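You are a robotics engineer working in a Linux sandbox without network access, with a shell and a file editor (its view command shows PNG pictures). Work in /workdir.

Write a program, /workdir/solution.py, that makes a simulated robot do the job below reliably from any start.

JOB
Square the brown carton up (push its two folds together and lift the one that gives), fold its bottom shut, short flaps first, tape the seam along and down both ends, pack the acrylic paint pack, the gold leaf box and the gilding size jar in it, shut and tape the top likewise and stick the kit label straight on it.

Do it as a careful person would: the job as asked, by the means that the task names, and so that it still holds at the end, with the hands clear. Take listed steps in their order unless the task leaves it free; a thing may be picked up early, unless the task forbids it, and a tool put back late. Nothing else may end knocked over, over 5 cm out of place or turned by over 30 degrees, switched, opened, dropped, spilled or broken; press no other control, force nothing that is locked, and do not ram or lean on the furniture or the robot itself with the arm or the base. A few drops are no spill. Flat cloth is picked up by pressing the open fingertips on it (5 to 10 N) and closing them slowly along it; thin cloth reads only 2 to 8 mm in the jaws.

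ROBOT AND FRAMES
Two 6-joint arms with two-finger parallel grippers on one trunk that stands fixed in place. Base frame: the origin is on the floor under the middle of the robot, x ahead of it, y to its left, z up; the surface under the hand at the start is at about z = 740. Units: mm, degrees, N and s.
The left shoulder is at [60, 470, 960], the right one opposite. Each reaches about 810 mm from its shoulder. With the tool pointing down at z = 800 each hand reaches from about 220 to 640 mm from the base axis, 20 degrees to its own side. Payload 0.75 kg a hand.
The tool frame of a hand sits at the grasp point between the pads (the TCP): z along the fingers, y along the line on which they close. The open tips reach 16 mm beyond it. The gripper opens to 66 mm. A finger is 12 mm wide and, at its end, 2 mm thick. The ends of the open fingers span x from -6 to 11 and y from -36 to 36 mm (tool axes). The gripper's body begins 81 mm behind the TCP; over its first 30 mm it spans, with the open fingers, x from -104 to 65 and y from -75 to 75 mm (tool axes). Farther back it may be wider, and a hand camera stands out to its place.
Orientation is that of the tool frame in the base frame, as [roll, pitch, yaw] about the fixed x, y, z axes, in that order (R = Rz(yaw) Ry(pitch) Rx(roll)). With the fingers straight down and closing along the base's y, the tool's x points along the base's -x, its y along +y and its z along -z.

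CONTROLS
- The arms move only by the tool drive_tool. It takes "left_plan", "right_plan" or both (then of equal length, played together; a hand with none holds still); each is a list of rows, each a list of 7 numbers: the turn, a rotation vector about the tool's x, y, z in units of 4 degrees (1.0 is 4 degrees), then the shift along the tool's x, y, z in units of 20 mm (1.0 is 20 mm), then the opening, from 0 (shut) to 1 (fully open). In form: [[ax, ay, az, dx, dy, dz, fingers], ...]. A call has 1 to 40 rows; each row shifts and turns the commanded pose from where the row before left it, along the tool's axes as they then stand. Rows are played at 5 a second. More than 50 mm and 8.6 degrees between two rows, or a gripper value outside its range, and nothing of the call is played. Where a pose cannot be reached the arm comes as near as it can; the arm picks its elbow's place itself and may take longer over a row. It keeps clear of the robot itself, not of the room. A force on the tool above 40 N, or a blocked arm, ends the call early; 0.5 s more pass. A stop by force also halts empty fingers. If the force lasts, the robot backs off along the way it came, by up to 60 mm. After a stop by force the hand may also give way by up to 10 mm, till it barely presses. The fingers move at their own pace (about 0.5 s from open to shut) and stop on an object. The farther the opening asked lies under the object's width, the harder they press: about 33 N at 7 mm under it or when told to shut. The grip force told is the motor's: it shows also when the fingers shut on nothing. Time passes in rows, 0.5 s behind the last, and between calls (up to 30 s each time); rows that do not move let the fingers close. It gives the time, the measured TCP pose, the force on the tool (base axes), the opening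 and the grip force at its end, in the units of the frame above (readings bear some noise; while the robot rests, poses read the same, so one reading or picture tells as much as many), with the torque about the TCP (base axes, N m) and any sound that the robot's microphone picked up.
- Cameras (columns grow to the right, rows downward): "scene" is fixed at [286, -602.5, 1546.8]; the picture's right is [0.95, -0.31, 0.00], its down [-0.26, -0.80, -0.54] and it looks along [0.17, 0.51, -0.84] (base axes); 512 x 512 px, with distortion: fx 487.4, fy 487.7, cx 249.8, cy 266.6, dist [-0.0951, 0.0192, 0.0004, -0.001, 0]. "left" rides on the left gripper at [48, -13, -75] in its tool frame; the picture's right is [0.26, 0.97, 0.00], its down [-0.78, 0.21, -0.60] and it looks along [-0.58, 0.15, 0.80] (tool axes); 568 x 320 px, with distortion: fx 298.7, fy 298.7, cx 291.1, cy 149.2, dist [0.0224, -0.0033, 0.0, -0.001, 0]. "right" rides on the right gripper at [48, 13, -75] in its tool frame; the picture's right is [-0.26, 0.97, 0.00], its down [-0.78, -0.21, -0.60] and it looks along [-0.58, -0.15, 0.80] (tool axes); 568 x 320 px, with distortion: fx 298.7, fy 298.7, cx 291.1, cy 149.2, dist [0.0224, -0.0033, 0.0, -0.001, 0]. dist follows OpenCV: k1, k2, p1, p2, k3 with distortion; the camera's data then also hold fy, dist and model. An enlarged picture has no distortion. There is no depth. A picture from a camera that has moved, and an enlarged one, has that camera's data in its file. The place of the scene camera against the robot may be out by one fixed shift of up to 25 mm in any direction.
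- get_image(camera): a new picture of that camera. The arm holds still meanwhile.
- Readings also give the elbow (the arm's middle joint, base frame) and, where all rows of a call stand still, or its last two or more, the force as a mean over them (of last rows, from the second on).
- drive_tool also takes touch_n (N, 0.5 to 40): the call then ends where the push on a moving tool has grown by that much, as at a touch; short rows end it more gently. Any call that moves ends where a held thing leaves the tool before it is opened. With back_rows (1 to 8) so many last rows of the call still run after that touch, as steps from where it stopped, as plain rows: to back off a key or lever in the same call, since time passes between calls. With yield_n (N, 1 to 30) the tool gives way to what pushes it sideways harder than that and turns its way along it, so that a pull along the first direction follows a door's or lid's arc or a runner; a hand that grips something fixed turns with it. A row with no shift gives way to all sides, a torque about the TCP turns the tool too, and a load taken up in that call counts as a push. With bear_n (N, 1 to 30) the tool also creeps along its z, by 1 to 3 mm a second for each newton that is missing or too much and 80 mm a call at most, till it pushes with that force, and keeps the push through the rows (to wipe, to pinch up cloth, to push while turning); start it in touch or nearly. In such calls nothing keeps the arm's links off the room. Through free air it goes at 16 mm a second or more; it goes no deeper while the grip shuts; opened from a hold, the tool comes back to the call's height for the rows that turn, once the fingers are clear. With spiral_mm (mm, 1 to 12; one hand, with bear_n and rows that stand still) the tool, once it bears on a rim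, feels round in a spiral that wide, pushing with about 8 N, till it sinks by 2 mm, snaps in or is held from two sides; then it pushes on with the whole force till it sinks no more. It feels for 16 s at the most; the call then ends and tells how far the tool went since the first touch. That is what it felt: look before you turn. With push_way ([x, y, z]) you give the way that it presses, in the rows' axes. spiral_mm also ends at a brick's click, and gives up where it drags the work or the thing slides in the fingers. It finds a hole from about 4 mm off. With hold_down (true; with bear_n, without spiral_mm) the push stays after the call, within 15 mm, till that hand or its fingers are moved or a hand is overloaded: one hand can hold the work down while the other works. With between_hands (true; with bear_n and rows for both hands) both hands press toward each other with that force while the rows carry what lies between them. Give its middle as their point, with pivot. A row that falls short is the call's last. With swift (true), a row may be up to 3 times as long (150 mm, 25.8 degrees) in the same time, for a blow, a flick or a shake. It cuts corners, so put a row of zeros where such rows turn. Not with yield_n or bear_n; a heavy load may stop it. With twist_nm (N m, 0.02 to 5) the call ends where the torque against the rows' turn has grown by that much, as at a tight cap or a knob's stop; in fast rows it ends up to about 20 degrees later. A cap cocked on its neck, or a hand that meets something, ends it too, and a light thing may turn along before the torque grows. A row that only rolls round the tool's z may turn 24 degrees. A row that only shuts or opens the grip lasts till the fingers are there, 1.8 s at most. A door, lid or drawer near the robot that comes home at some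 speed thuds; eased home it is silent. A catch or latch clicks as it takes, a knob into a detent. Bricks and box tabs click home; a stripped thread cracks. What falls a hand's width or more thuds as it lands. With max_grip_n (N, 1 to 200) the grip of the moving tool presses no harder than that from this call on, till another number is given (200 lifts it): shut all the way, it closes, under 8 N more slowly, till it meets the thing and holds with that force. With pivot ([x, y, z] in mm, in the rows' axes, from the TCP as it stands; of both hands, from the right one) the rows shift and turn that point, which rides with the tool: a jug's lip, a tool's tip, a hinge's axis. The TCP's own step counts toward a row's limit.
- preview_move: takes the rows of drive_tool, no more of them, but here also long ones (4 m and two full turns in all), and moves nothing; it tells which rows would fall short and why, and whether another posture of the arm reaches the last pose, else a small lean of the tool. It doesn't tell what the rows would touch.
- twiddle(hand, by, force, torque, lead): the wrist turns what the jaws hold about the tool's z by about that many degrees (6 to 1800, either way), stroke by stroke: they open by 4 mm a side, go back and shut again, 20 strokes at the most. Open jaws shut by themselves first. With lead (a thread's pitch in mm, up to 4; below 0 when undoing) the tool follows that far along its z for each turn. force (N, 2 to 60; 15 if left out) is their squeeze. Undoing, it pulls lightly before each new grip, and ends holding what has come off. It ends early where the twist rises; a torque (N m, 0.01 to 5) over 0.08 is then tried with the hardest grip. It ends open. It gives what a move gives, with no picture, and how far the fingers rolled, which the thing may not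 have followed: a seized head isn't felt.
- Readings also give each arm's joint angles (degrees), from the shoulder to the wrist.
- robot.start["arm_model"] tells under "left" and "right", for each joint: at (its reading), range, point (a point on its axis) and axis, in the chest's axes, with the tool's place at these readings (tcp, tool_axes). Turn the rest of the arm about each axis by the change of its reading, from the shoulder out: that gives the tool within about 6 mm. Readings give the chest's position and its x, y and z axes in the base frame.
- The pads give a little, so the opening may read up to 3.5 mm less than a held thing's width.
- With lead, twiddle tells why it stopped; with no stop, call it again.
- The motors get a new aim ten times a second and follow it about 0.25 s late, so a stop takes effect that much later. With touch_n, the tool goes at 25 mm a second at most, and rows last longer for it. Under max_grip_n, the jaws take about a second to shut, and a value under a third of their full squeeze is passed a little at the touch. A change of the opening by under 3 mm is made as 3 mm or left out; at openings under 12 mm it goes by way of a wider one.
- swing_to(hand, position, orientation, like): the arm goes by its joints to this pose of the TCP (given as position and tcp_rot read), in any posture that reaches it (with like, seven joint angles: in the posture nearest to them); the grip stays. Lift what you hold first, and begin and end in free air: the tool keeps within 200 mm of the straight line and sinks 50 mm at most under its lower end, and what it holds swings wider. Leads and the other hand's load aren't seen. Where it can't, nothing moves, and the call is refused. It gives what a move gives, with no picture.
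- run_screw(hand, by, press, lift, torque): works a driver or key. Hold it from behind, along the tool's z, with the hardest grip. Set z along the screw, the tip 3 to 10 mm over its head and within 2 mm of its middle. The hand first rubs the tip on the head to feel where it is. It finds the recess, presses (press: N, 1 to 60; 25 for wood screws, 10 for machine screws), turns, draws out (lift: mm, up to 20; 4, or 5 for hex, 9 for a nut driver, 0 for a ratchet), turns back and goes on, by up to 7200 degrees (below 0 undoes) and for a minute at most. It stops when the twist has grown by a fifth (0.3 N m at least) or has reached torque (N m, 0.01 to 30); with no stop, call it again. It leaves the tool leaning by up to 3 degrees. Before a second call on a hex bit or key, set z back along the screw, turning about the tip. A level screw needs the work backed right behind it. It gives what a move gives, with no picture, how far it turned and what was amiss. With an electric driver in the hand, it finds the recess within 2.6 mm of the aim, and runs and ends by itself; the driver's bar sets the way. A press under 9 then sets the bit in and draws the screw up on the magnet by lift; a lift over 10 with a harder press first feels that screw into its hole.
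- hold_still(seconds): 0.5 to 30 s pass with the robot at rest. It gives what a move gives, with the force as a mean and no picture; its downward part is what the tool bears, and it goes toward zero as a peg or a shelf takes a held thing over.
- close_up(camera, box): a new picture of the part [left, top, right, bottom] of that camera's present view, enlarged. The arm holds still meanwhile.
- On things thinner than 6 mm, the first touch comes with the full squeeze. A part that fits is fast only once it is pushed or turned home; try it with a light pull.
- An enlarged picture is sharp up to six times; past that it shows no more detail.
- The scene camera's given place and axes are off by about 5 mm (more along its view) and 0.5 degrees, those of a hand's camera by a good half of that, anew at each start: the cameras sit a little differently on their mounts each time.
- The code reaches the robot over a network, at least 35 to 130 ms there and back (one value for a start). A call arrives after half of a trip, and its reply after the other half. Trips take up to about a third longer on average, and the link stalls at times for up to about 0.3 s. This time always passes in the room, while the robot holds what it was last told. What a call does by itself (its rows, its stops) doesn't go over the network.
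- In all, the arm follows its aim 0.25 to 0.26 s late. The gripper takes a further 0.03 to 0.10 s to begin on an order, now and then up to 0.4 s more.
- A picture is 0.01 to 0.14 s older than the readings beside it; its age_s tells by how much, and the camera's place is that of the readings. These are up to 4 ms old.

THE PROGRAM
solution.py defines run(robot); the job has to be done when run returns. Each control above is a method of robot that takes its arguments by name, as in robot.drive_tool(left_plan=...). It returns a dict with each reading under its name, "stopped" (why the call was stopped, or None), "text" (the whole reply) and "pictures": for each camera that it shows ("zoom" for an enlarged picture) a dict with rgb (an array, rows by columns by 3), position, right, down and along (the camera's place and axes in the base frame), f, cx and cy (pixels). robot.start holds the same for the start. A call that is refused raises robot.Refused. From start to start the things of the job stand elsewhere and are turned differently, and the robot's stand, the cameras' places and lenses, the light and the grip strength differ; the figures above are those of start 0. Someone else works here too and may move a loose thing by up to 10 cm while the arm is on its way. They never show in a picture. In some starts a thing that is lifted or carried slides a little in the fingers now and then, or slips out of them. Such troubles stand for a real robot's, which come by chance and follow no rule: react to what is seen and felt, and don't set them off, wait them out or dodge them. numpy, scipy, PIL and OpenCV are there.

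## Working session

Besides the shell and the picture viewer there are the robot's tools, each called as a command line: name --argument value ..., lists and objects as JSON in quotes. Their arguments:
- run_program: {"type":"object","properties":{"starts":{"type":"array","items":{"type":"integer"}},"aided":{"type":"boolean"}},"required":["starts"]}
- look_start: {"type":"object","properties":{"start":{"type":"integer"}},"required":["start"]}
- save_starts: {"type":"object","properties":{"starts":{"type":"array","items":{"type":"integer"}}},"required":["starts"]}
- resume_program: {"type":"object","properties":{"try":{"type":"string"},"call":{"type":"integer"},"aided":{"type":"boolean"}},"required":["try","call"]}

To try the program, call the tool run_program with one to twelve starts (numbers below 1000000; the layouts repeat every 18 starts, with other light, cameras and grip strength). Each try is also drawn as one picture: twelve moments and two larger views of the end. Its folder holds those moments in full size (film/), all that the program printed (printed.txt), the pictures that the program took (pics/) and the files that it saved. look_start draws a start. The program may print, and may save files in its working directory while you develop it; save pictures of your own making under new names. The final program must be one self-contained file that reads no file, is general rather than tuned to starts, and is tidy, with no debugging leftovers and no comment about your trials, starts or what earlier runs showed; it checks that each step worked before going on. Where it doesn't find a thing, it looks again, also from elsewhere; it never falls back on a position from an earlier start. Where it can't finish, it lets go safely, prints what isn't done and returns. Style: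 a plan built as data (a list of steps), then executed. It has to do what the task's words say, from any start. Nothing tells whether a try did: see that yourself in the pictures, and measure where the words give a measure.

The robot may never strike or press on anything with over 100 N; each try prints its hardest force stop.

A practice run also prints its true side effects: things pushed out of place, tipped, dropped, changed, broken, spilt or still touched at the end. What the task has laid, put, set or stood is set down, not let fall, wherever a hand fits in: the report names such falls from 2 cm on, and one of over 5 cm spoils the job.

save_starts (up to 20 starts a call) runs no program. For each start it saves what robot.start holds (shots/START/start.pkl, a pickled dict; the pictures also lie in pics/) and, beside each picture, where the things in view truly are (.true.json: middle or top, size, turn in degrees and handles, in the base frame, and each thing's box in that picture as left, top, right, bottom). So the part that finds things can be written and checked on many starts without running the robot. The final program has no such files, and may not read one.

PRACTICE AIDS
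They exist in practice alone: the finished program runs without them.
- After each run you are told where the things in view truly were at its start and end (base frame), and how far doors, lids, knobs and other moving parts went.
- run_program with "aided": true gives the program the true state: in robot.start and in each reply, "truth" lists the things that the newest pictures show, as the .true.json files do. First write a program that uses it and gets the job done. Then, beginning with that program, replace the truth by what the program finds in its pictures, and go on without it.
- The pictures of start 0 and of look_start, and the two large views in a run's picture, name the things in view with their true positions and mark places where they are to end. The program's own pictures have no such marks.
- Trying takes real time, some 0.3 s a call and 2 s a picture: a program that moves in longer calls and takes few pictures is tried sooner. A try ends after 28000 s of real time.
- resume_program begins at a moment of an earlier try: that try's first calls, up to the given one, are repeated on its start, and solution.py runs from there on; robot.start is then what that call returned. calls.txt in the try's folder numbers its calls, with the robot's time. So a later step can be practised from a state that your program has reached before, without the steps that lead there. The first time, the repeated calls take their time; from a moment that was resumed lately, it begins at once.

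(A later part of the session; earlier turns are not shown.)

```bash
cd /workdir/src; cat s1_geom.py s2_arm.py
```

```text
"""Erect the brown carton, pack the kit, tape the carton shut and label it.

Lengths are in mm, angles in degrees, forces in N. Poses are 4x4 matrices in the base frame.
A hand's frame has the tool's axes and sits between the fingertips. PLAN, at the end of the
file, lists the steps; run() works through it.
"""
import itertools
import math
from dataclasses import dataclass, field, replace
from functools import partial
from typing import Callable, NamedTuple

import cv2
import numpy as np
from scipy.linalg import solveh_banded
from scipy.optimize import least_squares
from scipy.sparse.csgraph import dijkstra
from scipy.spatial.transform import Rotation


class Trouble(Exception):
    """Something did not go as planned."""


# ---------------------------------------------------------------------------- geometry

X, Y, Z = np.eye(3)
NOWHERE = np.zeros(3)


def vec(*values):
    return np.array(values, float)


def unit(v):
    return v / np.linalg.norm(v, axis=-1, keepdims=True)


def wrap(degrees, period=360):
    return (degrees + period / 2) % period - period / 2


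def sin(degrees):
    return np.sin(np.radians(degrees))


def cos(degrees):
    return np.cos(np.radians(degrees))


def azimuth(v):
    return np.degrees(np.arctan2(v[1], v[0]))


def shift(x=0.0, y=0.0, z=0.0):
    pose = np.eye(4)
    pose[:3, 3] = x, y, z
    return pose


def spin(axis, degrees):
    """Turn about a coordinate axis; an array of angles gives an array of poses."""
    i, j = (axis + 1) % 3, (axis + 2) % 3
    pose = np.zeros(np.shape(degrees) + (4, 4))
    pose[..., axis, axis] = pose[..., 3, 3] = 1
    pose[..., i, i] = pose[..., j, j] = cos(degrees)
    pose[..., j, i] = sin(degrees)
    pose[..., i, j] = -pose[..., j, i]
    return pose


rot_x, rot_y, rot_z = (partial(spin, axis) for axis in range(3))


def nudge(values):
    """Pose from a shift and a rotation vector."""
    pose = shift(*values[:3])
    pose[:3, :3] = Rotation.from_rotvec(values[3:6], degrees=True).as_matrix()
    return pose


def turn_of(pose):
    return Rotation.from_matrix(pose[..., :3, :3]).as_rotvec(degrees=True)


def origin(pose):
    return pose[..., :3, 3]


def heading(pose):
    return azimuth(pose[:3, 0])


def invert(pose):
    return np.linalg.inv(pose)


def place(pose, points):
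    return np.asarray(points, float) @ np.swapaxes(pose[..., :3, :3], -1, -2) + (
        origin(pose) if pose.ndim == 2 else origin(pose)[..., None, :])


def blend(first, last, shares):
    """Poses on the straight way from one pose to another."""
    poses = np.tile(first, (len(shares), 1, 1))
    turns = np.outer(shares, turn_of(invert(first) @ last))
    poses[:, :3, :3] = first[:3, :3] @ Rotation.from_rotvec(turns, degrees=True).as_matrix()
    poses[:, :3, 3] += np.outer(shares, origin(last) - origin(first))
    return poses


def aim(toward, dip, roll=0.0):
    """A hand pointing to an azimuth and `dip` below level; with no roll its jaws open sideways
    and its camera is underneath."""
    return rot_z(toward) @ rot_y(dip + 90) @ rot_z(roll)


def back(distance):
    return shift(z=-distance)


class Box(NamedTuple):
    pose: np.ndarray
    half: np.ndarray

    def distance(self, points):
        over = np.abs((points - origin(self.pose)) @ self.pose[:3, :3]) - self.half
        return np.linalg.norm(np.maximum(over, 0), axis=-1) + np.minimum(over.max(-1), 0)

    def dots(self, spacing):
        """A grid of points that fills the box."""
        axes = [np.linspace(-h, h, 2 + int(2 * h / spacing)) for h in self.half]
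        return place(self.pose, np.stack(np.meshgrid(*axes), -1).reshape(-1, 3))


def box_between(low, high, pose=np.eye(4)):
    low, high = vec(*low), vec(*high)
    return Box(pose @ shift(*(low + high) / 2), (high - low) / 2)


def gaps(balls, boxes, far=60.0):
    """Least gap between each set of balls (x, y, z, radius) and the boxes, up to `far`."""
    flat = balls.reshape(-1, 4)
    least = np.full(len(flat), far)
    for box in boxes:
        reach = np.abs(box.pose[:3, :3]) @ box.half + far
        near = (np.abs(flat[:, :3] - origin(box.pose)) - flat[:, 3:] < reach).all(1)
        if near.any():
            least[near] = np.minimum(least[near], box.distance(flat[near, :3]) - flat[near, 3])
    return least.reshape(balls.shape[:-1]).min(-1)


def ball_gaps(first, second):
    """Least gap between two sets of balls, row by row."""
    apart = np.linalg.norm(first[..., :, None, :3] - second[..., None, :, :3], axis=-1)
    return (apart - first[..., :, None, 3] - second[..., None, :, 3]).min((-1, -2))


def as_balls(points, radius=0.0):
    return np.concatenate([points, np.full(points.shape[:-1] + (1,), radius)], -1)


def place_balls(pose, balls):
    points = place(pose, balls[:, :3])
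    return np.concatenate([points, np.broadcast_to(balls[:, 3:], points.shape[:-1] + (1,))], -1)


# ---------------------------------------------------------------------------- the arms

TIP = 16.0                                      # fingertips beyond the TCP
JAWS = 66.0
ELBOW, FOREARM, HAND = vec(59.55, 0, 300), 300.0, 199.8 + TIP
JOINT_LOW, JOINT_HIGH = vec(-175, -104, 2, -175, -105, -175), vec(175, 70, 178, 175, 126, 175)
JOINT_AXIS = (2, 1, 1, 2, 1, 2)
JOINT_SWEEP = vec(9, 9, 7, 3.5, 3.5, 2)         # mm that the arm moves for a degree
SAG = vec(0, .145, .125, .5, .35, 0)            # degrees per N m of the arm's own weight
GIVE = vec(.66, .115, .126, .4, .7, 2.7)        # degrees per N m of load
FRICTION = vec(.18, .65, .4, .12, .12, .25)     # degrees by which a joint trails
MASSES = ((1, .79, (41.7, 0, 210)), (2, .32, (0, 0, 105)), (3, .41, (0, 0, -45)),
          (4, .12, (0, 0, 45)), (5, .85, (-12, 0, 105 - HAND)))

UPPER_ARM_BALLS = np.array([(0, 0, z, 48) for z in range(0, 300, 55)] + [(45, 0, 300, 62)], float)
FOREARM_BALLS = np.array([(0, 0, z, 38) for z in range(50, 280, 45)] + [(0, 0, 300, 45)], float)
PALM_BALLS = np.array(
    [(x, y, -100, 16) for x in (-16, 16) for y in np.linspace(-61, 61, 7)]
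    + [(50, y, -94, 17) for y in (-12, 12)]
    + [(x, y, z, 19) for x, z in ((-86, -116), (-64, -128), (-42, -136)) for y in (-6, 6)]
    + [(0, 0, z, 42) for z in (-140, -175)], float)
FINGER_BALLS = np.array(
    [(x, 2, -2, 3) for x in (-4, 6)] + [(x, 5, -16, 5) for x in (-7, 8)]
    + [(x, 9, -33, 7) for x in (-11, 11)] + [(x, 12, -50, 9) for x in (-14, 0, 14)]
    + [(x, 16, -72, 12) for x in (-16, 0, 16)], float)


@dataclass
class Load:
    """What a hand holds, in the hand's frame."""
    balls: np.ndarray = field(default_factory=lambda: np.zeros((0, 4)))
    weight: float = 0.0
    centre: np.ndarray = field(default_factory=NOWHERE.copy)
    contact: np.ndarray = field(default_factory=NOWHERE.copy)    # where pushes act


class Arm:
    """Kinematics of one arm, and the orders that bring its soft joints to where they are wanted.

    A row is six true joint angles, the opening of the jaws and the force to push with.
    """

    def __init__(self, name):
        self.name = name
        self.side = 1 if name == "left" else -1
        self.shoulder = vec(60, 470 * self.side, 960)
        self.sense = vec(-self.side, 1, 1, -self.side, 1, -self.side)
        self.offsets = np.zeros(6)      # true joint angles less those read
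        self.read = np.zeros(6)
        self.width = JAWS
        self.row = np.zeros(10)         # the row last aimed at
        self.ordered = np.zeros(6)      # the joint angles last ordered for it
        self.trail = np.zeros(6)        # which way each joint went last
        self.trim = np.zeros(6)
        self.load = Load()

    @property
    def joints(self):
        return self.read + self.offsets

    @property
    def pose(self):
        return self.hand(self.joints)

    @property
    def target(self):
        return self.hand(self.row[:6])

    def links(self, joints):
        """The frame behind each joint; the last is the hand's."""
        steps = (shift(*self.shoulder), shift(), shift(*ELBOW), shift(z=FOREARM), shift(),
                 shift(z=HAND))
        frames, frame = [], np.eye(4)
        for i, step in enumerate(steps):
            frame = frame @ step @ spin(JOINT_AXIS[i], self.sense[i] * joints[..., i])
            frames.append(frame)
        return np.stack(frames, -3)

    def hand(self, joints):
        return self.links(joints)[..., 5, :, :]

    def axes(self, links):
        return np.stack([self.sense[i] * links[..., i, :3, a]
                         for i, a in enumerate(JOINT_AXIS)], -2)

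    def solve(self, poses):
        """Joint angles for the poses, wrist bent forward and wrist flipped; NaN out of reach."""
        reach = origin(poses) - HAND * poses[..., :3, 2] - self.shoulder
        span, upper = np.linalg.norm(reach, axis=-1), np.linalg.norm(ELBOW)
        crank = np.degrees(math.atan2(ELBOW[0], ELBOW[2]))
        with np.errstate(invalid="ignore"):
            bend = np.arccos((span ** 2 - upper ** 2 - FOREARM ** 2) / (2 * upper * FOREARM))
            rise = np.arccos((upper ** 2 + span ** 2 - FOREARM ** 2) / (2 * upper * span))
        waist = azimuth(reach.T)
        lean = np.degrees(np.arccos(reach[..., 2] / span) - rise) - crank
        elbow = np.degrees(bend) + crank
        wrist = np.swapaxes(rot_z(waist) @ rot_y(lean + elbow), -1, -2) @ poses
        joints = self.sense * np.stack([
            waist, lean, elbow, azimuth(wrist[..., :2, 2].T),
            np.degrees(np.arccos(np.clip(wrist[..., 2, 2], -1, 1))),
            azimuth((wrist[..., 2, :2] * (-1, 1)).T)], -1)
        return np.stack([joints, wrap(joints * (1, 1, 1, 1, -1, 1) + (0, 0, 0, 180, 0, 180))])

    def follow(self, poses, start):
        """Joint angles along a row of poses, each nearest to the one before."""
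        path = []
        for pair in np.swapaxes(self.solve(poses), 0, 1):
            steps = wrap(pair - start)
            start = start + steps[np.argmin(np.abs(steps).sum(1))]
            path.append(start)

    def balls(self, joints, grip, load=None):
        """The arm as balls: upper arm first, then forearm and palm, then fingers, then the load."""
        links = self.links(joints)
        parts = [place_balls(links[..., link, :, :], balls) for link, balls in
                 ((1, UPPER_ARM_BALLS), (2, FOREARM_BALLS), (5, PALM_BALLS))]
        opened = shift() + np.multiply.outer(grip * JAWS / 2, shift(y=1) - shift())
        parts += [place_balls(links[..., 5, :, :] @ np.diag([1, side, 1, 1]) @ opened, FINGER_BALLS)
                  for side in (1, -1)]
        parts.append(place_balls(links[..., 5, :, :], (load or self.load).balls))
        return np.concatenate(parts, -2)

    def body(self):
        return self.balls(self.joints, self.width / JAWS)

    def torques(self, links, point, force):
        arms = (point[..., None, :] - origin(links)) / 1000
        return (np.cross(self.axes(links), arms) * force[..., None, :]).sum(-1)

    def orders_for(self, rows):
        """Joint angles to order for the rows, allowing for weight, friction, load and push."""
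        joints, links = rows[:, :6], self.links(rows[:, :6])
        trails = []
        for step in np.diff(joints, axis=0, prepend=self.row[None, :6]):
            self.trail = np.clip(self.trail + step / .15, -1, 1)
            trails.append(self.trail)
        self.row = rows[-1].copy()

        def torques(link, point, force):
            return self.torques(links, place(links[:, link], [point])[:, 0], force)

        weight = sum(torques(link, point, 9.81 * mass * Z) * (np.arange(6) <= link)
                     for link, mass, point in MASSES)
        load = (torques(5, self.load.contact, rows[:, 7:])
                + torques(5, self.load.centre, self.load.weight * Z))
        return joints - self.offsets + SAG * weight + GIVE * load + FRICTION * trails + self.trim

    def take_reading(self, reply):
        self.width = reply[self.name + "_gripper_width"]
        self.read = np.delete(reply[self.name + "_joint angles"], 2)
        pose = shift(*reply[self.name + "_position"])
        pose[:3, :3] = Rotation.from_euler(
            "xyz", reply[self.name + "_tcp_rot"], degrees=True).as_matrix()
        finer = self.follow((pose @ shift(z=TIP))[None], self.read)[0]
        if np.abs(finer - self.read).max() < .3:
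            self.read = finer

    def start_afresh(self):
        """Take the place where the arm stands as its aim."""
        self.row = np.r_[self.joints, self.row[6], NOWHERE]
        self.ordered = self.read.copy()
        self.trim = np.zeros(6)


# ---------------------------------------------------------------------------- tracks and routes

FIRST_FOREARM_BALL = len(UPPER_ARM_BALLS)
FIRST_FINGER_BALL = FIRST_FOREARM_BALL + len(FOREARM_BALLS) + len(PALM_BALLS)
AMPLE = 12.0            # degrees or mm to spare that count as plenty
ROUTE_GAP = 22.0


class Key(NamedTuple):
    """A pose for a hand to go to, with its opening and push there and the speed on the way."""
    pose: np.ndarray
    grip: float
    push: np.ndarray = NOWHERE
    pace: float = 20.0      # mm a row
    rows: int = 1           # rows at the least


class Leg(NamedTuple):
    name: str
    arm: Arm
    stretches: list         # for each key, the rows from the key before up to it


class Track:
    """A hand's way through named legs of keys, solved for the joints.

    `spare` is the least that the way keeps from joint limits and from obstacles.
    """

    def __init__(self, arm, legs, room, start=None, load=None, solver=None):
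        self.arm, self.load, self.spans = arm, load or Load(), {}
        last = next(iter(legs.values()))[0]
        if start is not None:
            last = Key(arm.hand(start[:6]), start[6], start[7:])
        poses, extras = [last.pose], [np.r_[last.grip, last.push]]
        for name, keys in legs.items():
            self.spans[name] = []
            for key in keys:
                step = invert(last.pose) @ key.pose
                count = math.ceil(max(key.rows, np.linalg.norm(origin(step)) / key.pace,
                                      np.linalg.norm(turn_of(step)) / 5))
                shares = np.arange(1, count + 1) / count
                self.spans[name].append(slice(len(poses) - 1, len(poses) + count))
                poses.extend(blend(last.pose, key.pose, shares))
                extras.extend(extras[-1] + np.outer(shares, np.r_[key.grip, key.push] - extras[-1]))
                last = key
        self.rows, self.spare = None, -math.inf
        poses = np.array(poses)
        both = arm.solve(poses)
        if np.isnan(both).any():
            return
        if solver:
            paths = solver(arm, poses)
        else:
            paths = [arm.follow(poses, first)
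                     for first in (both[:, 0] if start is None else [start[:6]])]
        path = max(paths, key=lambda p: min(joint_spare(p), AMPLE) - np.abs(p[:, 3]).mean() / 90)
        self.rows, self.spare = np.hstack([path, extras]), min(joint_spare(path), AMPLE)
        if self.spare > 0:
            self.spare = min(self.spare, room.gaps(self.balls()).min() - 3)

    def balls(self):
        return self.arm.balls(self.rows[:, :6], self.rows[:, 6], self.load)

    def __getitem__(self, name):
        return Leg(name, self.arm, [self.rows[span] for span in self.spans[name]])


def joint_spare(path):
    """Degrees to spare to joint limits, to the stretched elbow and to a whirling wrist."""
    whirl = np.abs(np.diff(path, axis=0)).max(initial=0)
    return min((path - JOINT_LOW).min() - 3, (JOINT_HIGH - path).min() - 3,
               path[:, 2].min() - 22, 35 - whirl)


def best_of(options, spare=lambda option: option.spare):
    """The first option with plenty to spare, else the one with most."""
    best, most = None, -math.inf
    for option in options:
        value = spare(option)
        if best is None or value > most + .5:
            best, most = option, value
        if most >= AMPLE - .5:
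            break
    return best


def resample(rows, count):
    """`count` rows evenly along the given ones, less the first."""
    at = np.linspace(0, len(rows) - 1, count + 1)[1:]
    return np.column_stack([np.interp(at, np.arange(len(rows)), column) for column in rows.T])


def sweep(joints):
    return np.linalg.norm(joints * JOINT_SWEEP, axis=-1)


def find_route(arm, goal, free_gap):
    """Waypoints in joint space from the arm's aim to the goal; `free_gap` rates joint angles."""
    ends = np.array([arm.row[:6], goal])
    end_gaps = np.minimum(free_gap(ends), ROUTE_GAP)

    def is_free(a, b):
        line = np.linspace(a, b, 2 + int(sweep(b - a) / 20))
        needed = (end_gaps[:, None] - 3 + sweep(line - ends[:, None]) / 10).min(0)
        return (free_gap(line) >= np.minimum(needed, ROUTE_GAP)).all()

    def usable(nodes):
        nodes = [n for n in nodes if joint_spare(n[None]) > 0]
        return [n for n in nodes if free_gap(n[None])[0] > ROUTE_GAP]

    nodes = list(ends) + usable(
        arm.follow((shift(z=up) @ arm.hand(end) @ back(away))[None], end)[0]
        for end in ends for up, away in ((0, 60), (60, 0), (60, 60), (140, 0), (140, 90), (240, 40)))
    verdicts, dice = {}, np.random.default_rng(0)
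    for _ in range(8):
        costs = sweep(np.array(nodes)[:, None] - np.array(nodes)) + 100
        while True:
            for (i, j), free in verdicts.items():
                if not free:
                    costs[i, j] = costs[j, i] = 0
            _, before = dijkstra(costs, indices=1, return_predecessors=True)
            if before[0] < 0:
                break
            way = [0]
            while way[-1] != 1:
                way.append(before[way[-1]])
            for edge in zip(way, way[1:]):
                if edge not in verdicts:
                    verdicts[edge] = is_free(nodes[edge[0]], nodes[edge[1]])
                if not verdicts[edge]:
                    break
            else:
                return [nodes[i] for i in way]
        shares = np.clip(dice.uniform(-.5, 1.5, (16, 6)), 0, 1)
        extra = ends[0] + shares * (ends[1] - ends[0]) + dice.normal(0, 15, (16, 6))
        extra[:, 1:3] = dice.uniform((-55, 50), (15, 125), (16, 2))
        nodes += usable(extra)
    raise Trouble(f"the {arm.name} arm finds no free way")


# ---------------------------------------------------------------------------- driving

class Rig:
    """Both arms of the robot, driven in true joint angles."""

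    def __init__(self, robot):
        self.robot = robot
        self.left, self.right = self.arms = Arm("left"), Arm("right")
        self.sounds = []
        self.note(robot.start)
        for arm in self.arms:
            arm.row[6] = min(arm.width / JAWS, 1)
            arm.start_afresh()

    def other(self, arm):
        return self.right if arm is self.left else self.left

    def note(self, reply):
        for arm in self.arms:
            if arm.name + "_position" in reply:
                arm.take_reading(reply)
        self.sounds += [line for line in reply["text"].split("\n") if line.startswith("heard")]
        return reply

    def call(self, control, **arguments):
        try:
            return self.note(getattr(self.robot, control)(**arguments))
        except self.robot.Refused as refusal:
            raise Trouble(f"{control} was refused: {refusal}") from None

    def wait(self, seconds):
        self.call("hold_still", seconds=seconds)

    def drive(self, rows, **options):
        """Play rows, given as {arm: rows}; steps too long for the robot are divided."""
        orders = {}
        for arm, own in rows.items():
            first = np.r_[arm.ordered, arm.row[6]]
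            orders[arm] = np.vstack([first, np.c_[arm.orders_for(own), own[:, 6]]])
            arm.ordered = orders[arm][-1, :6]
        sizes = [np.abs(tool_steps(arm, own)) for arm, own in orders.items()]
        parts = np.ceil(np.max([np.maximum(np.linalg.norm(s[:, :3], axis=1) / 2,
                                           np.linalg.norm(s[:, 3:], axis=1) / 2.3)
                                for s in sizes], 0) + 1e-9).astype(int)
        plans = {}
        for arm, own in orders.items():
            own = np.vstack([own[:1]] + [resample(own[i:i + 2], n) for i, n in enumerate(parts)])
            plans[arm.name + "_plan"] = np.c_[tool_steps(arm, own), own[1:, 6].clip(0, 1)].tolist()
        for i in range(0, parts.sum(), 40):
            reply = self.call("drive_tool", **{k: p[i:i + 40] for k, p in plans.items()}, **options)
            if reply["stopped"]:
                for arm in rows:
                    arm.start_afresh()
                raise Trouble(f"a move was stopped: {reply['stopped']}")

    def play(self, *legs, **options):
        """Drive the arms through their legs, key by key in step with each other."""
        rows = {leg.arm: [] for leg in legs}
        for stretches in zip(*(leg.stretches for leg in legs)):
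            count = max(map(len, stretches)) - 1
            for leg, stretch in zip(legs, stretches):
                rows[leg.arm].extend(resample(stretch, count))
        self.drive({arm: np.array(own) for arm, own in rows.items()}, **options)

    def settle(self, *arms, within=1.0):
        """Trim the orders till the hands stand at their aims, apart from the way they push."""
        for _ in range(4):
            errors = {}
            for arm in arms:
                miss, push = origin(arm.target) - origin(arm.pose), arm.row[7:]
                held_off = push * (miss @ push) / (push @ push + 1e-9)
                if np.linalg.norm(miss - held_off) > within:
                    wanted = arm.follow((shift(*-held_off) @ arm.target)[None], arm.row[:6])[0]
                    errors[arm] = np.clip(np.nan_to_num(wanted - arm.joints), -3, 3)
            if not errors:
                return
            for arm, error in errors.items():
                arm.trim = arm.trim + error
                arm.trail = np.clip(arm.trail + error / .15, -1, 1)
            self.drive({arm: arm.row[None] for arm in errors})

    def set_jaws(self, arm, grip, rows=3, **options):
        row = arm.row.copy()
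        row[6] = grip
        self.drive({arm: np.tile(row, (rows, 1))}, **options)

    def swing(self, arm, joints):
        """Go to joint angles near by as an absolute order, which also sets the wrist's posture."""
        ordered = arm.orders_for(np.r_[joints, arm.row[6], NOWHERE][None])[0]
        pose = arm.hand(ordered) @ back(TIP)
        angles = Rotation.from_matrix(pose[:3, :3]).as_euler("xyz", degrees=True)
        self.call("swing_to", hand=arm.name, position=origin(pose).tolist(),
                  orientation=angles.tolist(), like=np.insert(ordered, 2, 0).tolist())
        arm.ordered = ordered

    def travel(self, arm, goal, room, grip=None):
        """Bring an arm to joint angles on a way that is clear of the room and the other arm."""
        grip = arm.row[6] if grip is None else grip
        other, widest = self.other(arm).body(), max(grip, arm.width / JAWS)

        def free_gap(joints):
            balls = arm.balls(joints, widest)
            return np.minimum(room.gaps(balls, strict=True), ball_gaps(balls, other) - 10)

        route = find_route(arm, goal, free_gap)
        path = []
        for a, b in zip(route, route[1:]):
            count = 2 + int(max(sweep(b - a) / 32, np.abs(b - a)[3:].sum() / 8))
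            shares = np.arange(1, count + 1) / count
            path.extend(a + np.outer(shares - sin(360 * shares) / 12, b - a))
        arm.trim = np.zeros(6)
        extras = np.zeros((len(path), 4))
        extras[:, 0] = np.linspace(arm.row[6], grip, len(path) + 1)[1:]
        self.drive({arm: np.hstack([path, extras])})
        if sweep(arm.joints - goal) > 40:
            self.swing(arm, goal)


def tool_steps(arm, orders):
    """The robot's rows, less the opening, that lead from each set of joint angles to the next."""
    poses = arm.hand(orders[:, :6]) @ back(TIP)
    steps = invert(poses[:-1]) @ poses[1:]
    return np.c_[turn_of(steps) / 4, origin(steps) / 20]
```

```bash
cd /workdir/src; cat s3_world.py s4_stub.py s6_main.py; sed -n 1,330p s5_steps.py
```

```text
# ---------------------------------------------------------------------------- the things

TABLE = 740.0
LENGTH, WIDTH, CARD, FLAP = 210.0, 150.0, 3.5, 76.0
LONG_HINGE, SHORT_HINGE = 50.5, 47.0            # from the carton's middle
LONG_FLAP, SHORT_FLAP = 204.0, 142.0
FAR, LEFT, NEAR, RIGHT = range(4)               # the walls of a carton that stands
FLAT = 2.0                                      # angle between the walls of the flat carton

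ROBOT_BOXES = [box_between((-260, -640, 700), (195, 640, 835))] + [
    box_between((-20, y - 80, 835), (140, y + 80, 990)) for y in (-470, 470)]
TABLE_BOX = box_between((150, -1500, 600), (1500, 1500, TABLE))
FEEDER_SIZE, LABEL_SIZE = vec(118, 120, 75), vec(114, 76, 0)
LABEL_EDGE = -83.0      # of its free end, in the feeder's frame

# The tape gun's frame: x from the handle to the roller, z along the roll's axle.
GUN_HEIGHT = 29.0
ROLL, ROLLER, BLADE = vec(33, 7.5, 0), vec(141, -50, 1), vec(129.5, -23.5, 1)
ROLLER_RADIUS, GUN_WEIGHT = 12.5, 4.0
GUN_PARTS = [box_between((-153, -30, -20), (20, -6, 20)),
             box_between((80, -63, -29), (154, -15, 29))] + [
    box_between((-53, -22, -29), (53, 22, 29), shift(*ROLL) @ rot_z(a)) for a in (0, 45, 90, 135)]
GUN_BALLS = np.array(
    [(*(ROLL + 28 * vec(cos(a), sin(a), 0)), 31) for a in range(0, 360, 45)]
    + [(x, -18, 0, 20) for x in range(-138, -20, 28)]
    + [(x, y, z, 14) for x, y in ((141, -50), (122, -32), (100, -35)) for z in (-15, 15)], float)


@dataclass
class Carton:
    """The pose is at the carton's middle, x along the long walls and z along the folds.

    flaps[0] are the flaps at the +z end and flaps[1] the others, each angle counted inward from
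    its wall's plane. Of a carton that stands, z points up and x to the left.
    """
    pose: np.ndarray
    shear: float = 90.0
    flaps: np.ndarray = field(default_factory=lambda: np.zeros((2, 4)))

    @classmethod
    def lying(cls, base, shear):
        """On a long wall whose middle is at `base` on the table, bottom flaps toward its -x."""
        across = vec(cos(shear), sin(shear), 0) * WIDTH / 2
        return cls(base @ shift(z=CARD) @ rot_z(-90) @ rot_x(90) @ shift(*across), shear)

    @property
    def base(self):
        return self.pose @ invert(Carton.lying(np.eye(4), self.shear).pose)

    @property
    def stands(self):
        return abs(self.pose[2, 2]) > .7

    def moved_to(self, x, y, toward):
        """The carton on the table at that place, its left end pointing toward that azimuth."""
        height = WIDTH / 2 + CARD
        if self.stands:
            height = LONG_HINGE + (CARD / 2 if self.upright().flaps[1].min() > 45 else FLAP)
        turned = rot_z(wrap(toward - heading(self.pose), 180))[:3, :3] @ self.pose[:3, :3]
        pose = shift(x, y, TABLE + height)
        pose[:3, :3] = turned
        return replace(self, pose=pose)

    def tipped(self):
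        return replace(self, pose=self.pose @ rot_x(math.copysign(90, self.pose[1, 0])))

    def with_flaps(self, walls, angle):
        flaps = self.flaps.copy()
        flaps[0, list(walls)] = angle
        return replace(self, flaps=flaps)

    def upright(self):
        """The same carton; if it stands, described with z upward and x to the left."""
        carton = self
        if not carton.stands:
            return carton
        if carton.pose[2, 2] < 0:
            carton = Carton(carton.pose @ rot_x(180), 180 - carton.shear,
                            carton.flaps[::-1, [NEAR, LEFT, FAR, RIGHT]])
        if abs(wrap(heading(carton.pose) - 105)) > 90:
            carton = Carton(carton.pose @ rot_z(180), carton.shear, np.roll(carton.flaps, 2, 1))
        return carton

    def panels(self):
        """For each wall: the wall, its flap at +z and its flap at -z."""
        along, across = X * LENGTH / 2, vec(cos(self.shear), sin(self.shear), 0) * WIDTH / 2
        sides = ((-across, 0), (along, self.shear), (across, 180), (-along, self.shear + 180))
        panels = []
        for wall, (middle, direction) in enumerate(sides):
            width, hinge, flap = ((WIDTH, SHORT_HINGE, SHORT_FLAP) if wall % 2
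                                  else (LENGTH, LONG_HINGE, LONG_FLAP))
            plane = self.pose @ shift(*middle) @ rot_z(direction) @ shift(y=-CARD / 2)
            panels.append(Box(plane, vec(width / 2, CARD / 2, hinge)))
            for end, angle in zip((1, -1), self.flaps[:, wall]):
                pose = plane @ shift(z=end * hinge) @ rot_x(-end * angle) @ shift(z=end * FLAP / 2)
                panels.append(Box(pose, vec(flap, CARD, FLAP) / 2))
        return panels


@dataclass
class Item:
    """A thing to pack; the pose is at the middle of its foot, x along its length."""
    name: str
    size: np.ndarray
    spot: tuple                     # where it goes in the carton, but for the signs
    is_round: bool = False
    pose: np.ndarray = None
    slot: np.ndarray = None         # its pose in the carton, once it is packed

    def box(self, pose=None):
        return Box((self.pose if pose is None else pose) @ shift(z=self.size[2] / 2), self.size / 2)


class Room:
    """What the arms must keep off. Outside of routes, fingers and loads may reach the table."""

    def __init__(self, boxes):
        self.boxes = ROBOT_BOXES + boxes

    def gaps(self, balls, strict=False):
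        low = balls[..., FIRST_FOREARM_BALL:None if strict else FIRST_FINGER_BALL, :]
        return np.minimum(gaps(balls[..., FIRST_FOREARM_BALL:, :], self.boxes),
                          (low[..., 2] - low[..., 3]).min(-1) - TABLE)


@dataclass
class Scene:
    """Where the things are believed to be."""
    carton: Carton = None
    items: list = field(default_factory=lambda: [
        Item("acrylic paint pack", vec(110, 52, 28), (38, 0)),
        Item("gold leaf box", vec(85, 50, 32), (38, 22)),
        Item("gilding size jar", vec(48, 48, 41), (38, 46), is_round=True)])
    gun: np.ndarray = None          # while it lies on the table
    feeder: np.ndarray = None       # at the middle of its foot; the label sticks out toward -x
    near_edge: float = 300.0        # of the table
    left_edge: float = 360.0
    others: list = field(default_factory=list)      # boxes round whatever else stands about

    def fixtures(self, gun=True):
        boxes = list(self.others)
        if self.feeder is not None:
            boxes += [box_between((-62, -60, 0), (59, 60, 75), self.feeder),
                      box_between((-84, -40, 70), (0, 40, 76), self.feeder)]
        if gun and self.gun is not None:
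            boxes += [Box(self.gun @ part.pose, part.half) for part in GUN_PARTS]
        return boxes

    def loose_items(self, but=None):
        return [item for item in self.items
                if item.pose is not None and item is not but]

    def room(self, carton=True, items=True, gun=True, but=None):
        boxes = self.fixtures(gun)
        if items:
            boxes += [item.box() for item in self.loose_items(but)]
        if carton and self.carton:
            boxes += self.carton.panels()
        return Room(boxes)


class Eyes:
    def __init__(self, rig, scene): self.rig, self.scene = rig, scene
# ---------------------------------------------------------------------------- the plan

class Step(NamedTuple):
    name: str
    do: Callable


PLAN = [
    Step("find the things", lambda job: job.eyes.survey()),
    Step("lay the flat carton ready", lay_carton_ready),
    Step("square the carton up", square_carton),
    Step("stand it bottom up", partial(tip_carton, places=sealing_places, work=sealing_move)),
    Step("fold the short bottom flaps", fold_short_flaps),
    Step("fold the long bottom flaps", fold_long_flaps),
    Step("tape the bottom", tape_seam),
    Step("lay it on its side", partial(tip_carton, places=turning_places, work=standing_move)),
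    Step("stand it top up", partial(tip_carton, places=packing_places, work=packing_move)),
    Step("spread the long flaps", partial(spread_flaps, walls=(NEAR, FAR))),
    Step("spread the short flaps", partial(spread_flaps, walls=(LEFT, RIGHT))),
    Step("pack the acrylic paint pack", partial(pack_item, index=0)),
    Step("pack the gold leaf box", partial(pack_item, index=1)),
    Step("pack the gilding size jar", partial(pack_item, index=2)),
    Step("draw it over for taping", tow_to_sealing),
    Step("fold the short top flaps", fold_short_flaps),
    Step("fold the long top flaps", fold_long_flaps),
    Step("tape the top", tape_seam),
    Step("stick the label on", stick_label),
]


def run(robot):
    job = Job(robot)
    for step in PLAN:
        step.do(job)
# ---------------------------------------------------------------------------- shared moves

class Job:
    def __init__(self, robot):
        self.rig = Rig(robot)
        self.scene = Scene()
        self.eyes = Eyes(self.rig, self.scene)
        self.left, self.right = self.rig.arms

    def begin(self, *tracks):
        """Bring the arms to the starts of their tracks."""
        for track in tracks:
            self.rig.travel(track.arm, track.rows[0, :6], self.scene.room(), track.rows[0, 6])

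    def play(self, name, *tracks, **options):
        self.rig.play(*(track[name] for track in tracks), **options)

    def approach(self, *tracks, within=1.0):
        self.begin(*tracks)
        self.play("near", *tracks)
        self.rig.settle(*(track.arm for track in tracks), within=within)


class Move(NamedTuple):
    """Tracks for the hands, and the shapes that the carton goes through meanwhile."""
    tracks: tuple
    cartons: tuple = ()
    limit: float = AMPLE

    @property
    def spare(self):
        return min([self.limit] + [track.spare for track in self.tracks])

    def carton_balls(self):
        return np.array([as_balls(np.vstack([panel.dots(25) for panel in carton.panels()]))
                         for carton in self.cartons])

    def heeding(self, boxes):
        """The move, rated also by how near the carton comes to the boxes."""
        if self.spare <= 0:
            return self
        gap = gaps(self.carton_balls(), boxes)
        return self._replace(limit=min(self.limit, gap.min() + max(0, AMPLE - gap[0]) - 1))

    def touches(self, item):
        balls = [track.balls() for track in self.tracks] + [self.carton_balls()] * bool(self.cartons)
        return min(gaps(each, [item.box()]).min() for each in balls) < 15


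def best_track(arm, variants, room, **how):
    return best_of(Track(arm, legs, room, **how) for legs in variants)


def feasible(option, what):
    if option is None or option.spare <= 0:
        raise Trouble(f"no room or reach to {what}")
    return option


def work_room(scene):
    """The obstacles for work on the carton: loose items are moved out of its way instead."""
    return scene.room(carton=False, items=False)


def make_way(job, *moves):
    """Set aside the loose items that lie in the way of these moves."""
    for _ in range(2 * len(job.scene.items)):
        blocking = [item for item in job.scene.loose_items() if any(m.touches(item) for m in moves)]
        if not blocking:
            return
        set_aside(job, blocking, moves)
    raise Trouble("things remain in the way")


# ---------------------------------------------------------------------------- moving the carton

class Hold(NamedTuple):
    """A hand on the carton: its pose, opening and push in the carton's frame."""
    pose: np.ndarray
    grip: float
    push: np.ndarray
    friction: float = 0.0       # that the hand has to overcome on the way


def carrying(hold, way):
    """A hand that takes the carton along by pressing on it."""
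    def key(pose, gap=0, lift=0, pressed=0, pull=NOWHERE, **how):
        push = pose[:3, :3] @ hold.push
        return Key(shift(*(lift * Z - gap * unit(push))) @ pose @ hold.pose, hold.grip,
                   pressed * push + pull, **how)

    first, last = way[0], way[-1]
    steps = np.diff(origin(np.array(way) @ hold.pose), axis=0)
    pulls = hold.friction * steps / (np.linalg.norm(steps, axis=1, keepdims=True) + .1)
    return {"near": [key(first, 30, 40), key(first, 15)],
            "take": [key(first, rows=3), key(first, pressed=1, rows=3)],
            "move": [key(pose, pressed=1, pull=pull, pace=12) for pose, pull in zip(way[1:], pulls)]
            + [key(last, pressed=1)],
            "leave": [key(last, rows=3), key(last, 15), key(last, 30, 40)]}


def carry_move(job, carton, way, left_ways, right_ways):
    """The best of each hand's ways to take the carton through the poses of `way`."""
    room = work_room(job.scene)
    move = Move((), tuple(replace(carton, pose=pose) for pose in way)).heeding(room.boxes)
    for arm, variants in ((job.left, left_ways), (job.right, right_ways)):
        if move.spare > 0:
            move = move._replace(tracks=move.tracks + (best_track(arm, variants, room),))
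    return move


def carry(job, move):
    job.approach(*move.tracks, within=1.5)
    job.play("take", *move.tracks, max_grip_n=FLAP_GRIP)
    job.play("move", *move.tracks)
    job.rig.settle(*job.rig.arms, within=2.5)
    job.play("leave", *move.tracks)
    job.scene.carton = move.cartons[-1].upright()


def level_ways(first, last):
    """Ways along the table from one pose to the other, turning all along, late or early."""
    shares = np.linspace(0, 1, 9)
    for turned in (shares, (shares - .4) / .6, shares / .6):
        way = blend(first, last, turned.clip(0, 1))
        way[:, :3, 3] = origin(blend(first, last, shares))
        yield way


def drag_move(job, carton, goal):
    """Both hands press on the flat carton and take it along."""
    def ways(side, spots, way):
        for (dip, toward), (x, y) in itertools.product(((58, 70), (50, 50), (50, 90)), spots):
            hand = invert(carton.pose) @ carton.base @ shift(x, y, 14) @ aim(-side * toward, dip)
            yield carrying(Hold(hand, 0, -8 * Y, 4), way)

    return best_of(carry_move(job, carton, way, ways(1, ((-20, 50), (-90, 50), (-90, -30)), way),
                              ways(-1, ((-20, -190), (-90, -190)), way))
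                   for way in level_ways(carton.pose, goal.pose))


def tow_move(job, carton, goal):
    """Each hand sets a long flap of the open carton upright and draws it along the table."""
    def legs(side, style, way):
        wall = NEAR if side > 0 else FAR
        first, last = carton.flaps[0, wall], goal.flaps[0, wall]

        def key(pose, angle, grip=0, out=0, **how):
            return Key(flap_grip(pose, side, angle, *style) @ back(out), grip, **how)

        start, end = way[0], way[-1]
        bends = np.r_[np.linspace(first, last + (last - first) * .8, 8), last]
        return {"near": [key(start, first, .6, 55), key(start, first, .6, 35)],
                "take": [key(start, first, .6, pace=10), key(start, first), key(start, first, rows=5)],
                "move": [key(start, angle, rows=3) for angle in bends]
                + [key(pose, last, pace=12) for pose in way[1:]],
                "leave": [key(end, last, .5, rows=3), key(end, last, .5, 55)]}

    return best_of(carry_move(job, goal, way, *([legs(side, style, way) for style in FLAP_STYLES]
                                                for side in (1, -1)))
                   for way in level_ways(carton.pose, goal.pose))


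def lift_move(job, carton, goal):
    """Both hands squeeze the short walls, lift the carton and set it down as the goal has it."""
    start, end = carton.pose, goal.pose
    swivel = wrap(heading(end) - heading(start))
    tip = turn_of(invert(rot_z(swivel) @ start) @ end)[0]
    shares = np.linspace(0, 1, 9)
    poses = rot_z(shares * swivel) @ start @ rot_x(shares * tip)
    poses[:, :3, 3] = origin(blend(start, end, np.minimum(2 * shares, 1)))
    poses[:, 2, 3] = TABLE + 180 if abs(tip) > 45 else start[2, 3] + 20
    ups = [pose[2, :3].round() for pose in (start, end)]
    spot = np.clip(ups[0] + ups[1], -1, 1) * (0, 24, 28)
    left = math.copysign(1, start[1, 0])
    way = [start, *poses, end]

    def ways(side):
        level = shift(*(spot + side * (LENGTH / 2 + 6) * X)) @ aim(90 + 90 * side, 0)
        return [carrying(Hold(level @ rot_z(roll), .72, -side * 8 * X), way) for roll in (0, 180)]

    return carry_move(job, carton, way, ways(left), ways(-left))


def relocate(job, mover, goals, work, what):
    """Bring the carton to the first of the goals that leaves room for `work`."""
    def option(goal):
        planned = work(job, goal.upright())
        if planned.spare <= 0:
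            return planned, planned
        move = mover(job, job.scene.carton, goal)
        return move._replace(limit=min(move.limit, planned.spare)), planned

    move, planned = best_of(map(option, goals), lambda pair: pair[0].spare)
    make_way(job, feasible(move, what), planned)
    carry(job, move)
    job.eyes.find_carton()


def turning_places(scene):
    nearest = max(355, scene.near_edge + 85)
    return [(x, y, 90) for x in (nearest, nearest + 25) for y in (-100, -60, -140, -20, -180)]


def sealing_places(scene):
    nearest = max(365, scene.near_edge + 95)
    return [(x, y, toward) for toward in (124, 120, 128, 116) for x in (nearest, nearest + 20)
            for y in (-130, -160, -100, -190)]


def packing_places(scene):
    nearest = max(345, scene.near_edge + 70)
    return [(x, y, 90) for x in (nearest, nearest + 20) for y in (10, -20, 40, -50)]


def tip_move(job, carton, places):
    return best_of(lift_move(job, carton, carton.tipped().moved_to(*p)) for p in places)


def tip_carton(job, places, work):
    """Give the carton a quarter turn, its top going away from the robot."""
    tipped = job.scene.carton.tipped()
    relocate(job, lift_move, [tipped.moved_to(*p) for p in places(job.scene)], work,
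             "turn the carton")


def standing_move(job, carton):
    return tip_move(job, carton, packing_places(job.scene)[:3])


# ---------------------------------------------------------------------------- squaring up

OVERBEND = 132.0
SQUEEZES = (3, 10, 18, 25)
RISE = ((4, 25), (6, 25), (11, 18), (20, 10), (30, 6), (45, 4), (60, 3), (75, 3), (88, 3))


def backing_legs(base, roll):
    def key(push=0, dip=54, out=0, up=0, **how):
        return Key(base @ shift(0, LENGTH / 2 + 1 + out, 2 + up) @ aim(-80, dip, roll), 0,
                   -push * base[:3, 1], **how)

    return {"near": [key(out=20, up=60), key(out=16, up=13)],
            "down": [key(out=3, rows=4)],
            "squeeze": [key(force, rows=2) for force in SQUEEZES],
            "lift": [key(force, 54 - max(0, angle - 40) * .17, rows=3) for angle, force in RISE],
            "leave": [key(dip=46), key(dip=46, out=60, up=60), key(dip=54, out=130, up=170)]}


def lifting_legs(base, dip, roll):
    def key(angle, push=0, press=0, out=0, up=0, **how):
        radius = WIDTH + out
        spot = shift(0, -LENGTH / 2 - 3 - radius * cos(angle), 4.5 + radius * sin(angle) + up)
        return Key(base @ spot @ aim(80, np.interp(angle, (11, 45), (dip, 54)), roll), 0,
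                   push * base[:3, 1] - press * Z, **how)

    return {"near": [key(2, out=10, up=55), key(2, out=8, up=6)],
            "down": [key(2, out=1, rows=4)],
            "squeeze": [key(2, force, out=-2, rows=2) for force in SQUEEZES],
            "lift": [key(angle, force, rows=3) for angle, force in RISE],
            "hold": [key(88, 3, 10, rows=3)],
            "bend": [key(angle, 0, press, rows=3)
                     for angle, press in ((100, 10), (110, 8), (120, 6), (OVERBEND, 4))],
            "leave": [key(angle, out=1 + (OVERBEND - angle) / 10) for angle in range(130, 75, -4)]
            + [key(60, out=25, up=65)]}


def square_move(job, base):
    """The left hand backs the left fold; the right one pushes the other fold in, up and over."""
    room = work_room(job.scene)
    cartons = tuple(Carton.lying(base, angle) for angle in (FLAT, 45, 90, 110, OVERBEND))
    clear = Move((), cartons).heeding(room.boxes)
    if clear.spare <= 0:
        return clear
    return clear._replace(tracks=(
        best_track(job.left, (backing_legs(base, roll) for roll in (80, -100)), room),
        best_track(job.right, (lifting_legs(base, dip, roll)
                               for dip in DIPS for roll in (-80, 100)), room)))


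DIPS = (54, 66)


def lay_carton_ready(job):
    def work(job, carton):
        planned = square_move(job, carton.base)
        if planned.spare <= 0:
            return planned
        stood = tip_move(job, Carton.lying(carton.base, 90), sealing_places(job.scene)[:2])
        return planned._replace(limit=min(planned.limit, stood.spare))

    nearest = max(335, job.scene.near_edge + 75)
    places = sorted(itertools.product(nearest + vec(0, 20, 40, 60), range(-260, -19, 20),
                                      range(-24, 25, 12)),
                    key=lambda p: math.hypot(p[0] - 385, p[1] + 125, 4 * p[2]))
    relocate(job, drag_move, [Carton.lying(shift(x, y, TABLE) @ rot_z(a), FLAT) for x, y, a in places],
             work, "square the carton")


def square_carton(job):
    base = job.scene.carton.base
    move = feasible(square_move(job, base), "square the carton")
    make_way(job, move)
    left, right = move.tracks
    job.approach(left, right)
    job.play("down", left, right)
    job.rig.settle(*job.rig.arms, within=.7)
    job.play("squeeze", left, right)
    job.play("lift", left, right)
    job.play("hold", right)
    job.play("leave", left)
    job.play("bend", right)
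    job.rig.wait(8)
    job.play("leave", right)
    job.scene.carton = Carton.lying(base, 90)
    job.eyes.find_carton()


# ---------------------------------------------------------------------------- flaps

SHORT_REST = 76.0
FLAP_GRIP = 200


def short_flap_move(job, carton):
    """Each hand pushes its short flap in and well past flat, so that it stays nearly flat."""
    way = ((15, 60, 0), (30, 60, 1), (45, 60, 2), (60, 58, 2), (75, 55, 3),
           (90, 52, 3), (105, 48, 4), (120, 44, 4), (130, 42, 5))

    def legs(end, dip):
```

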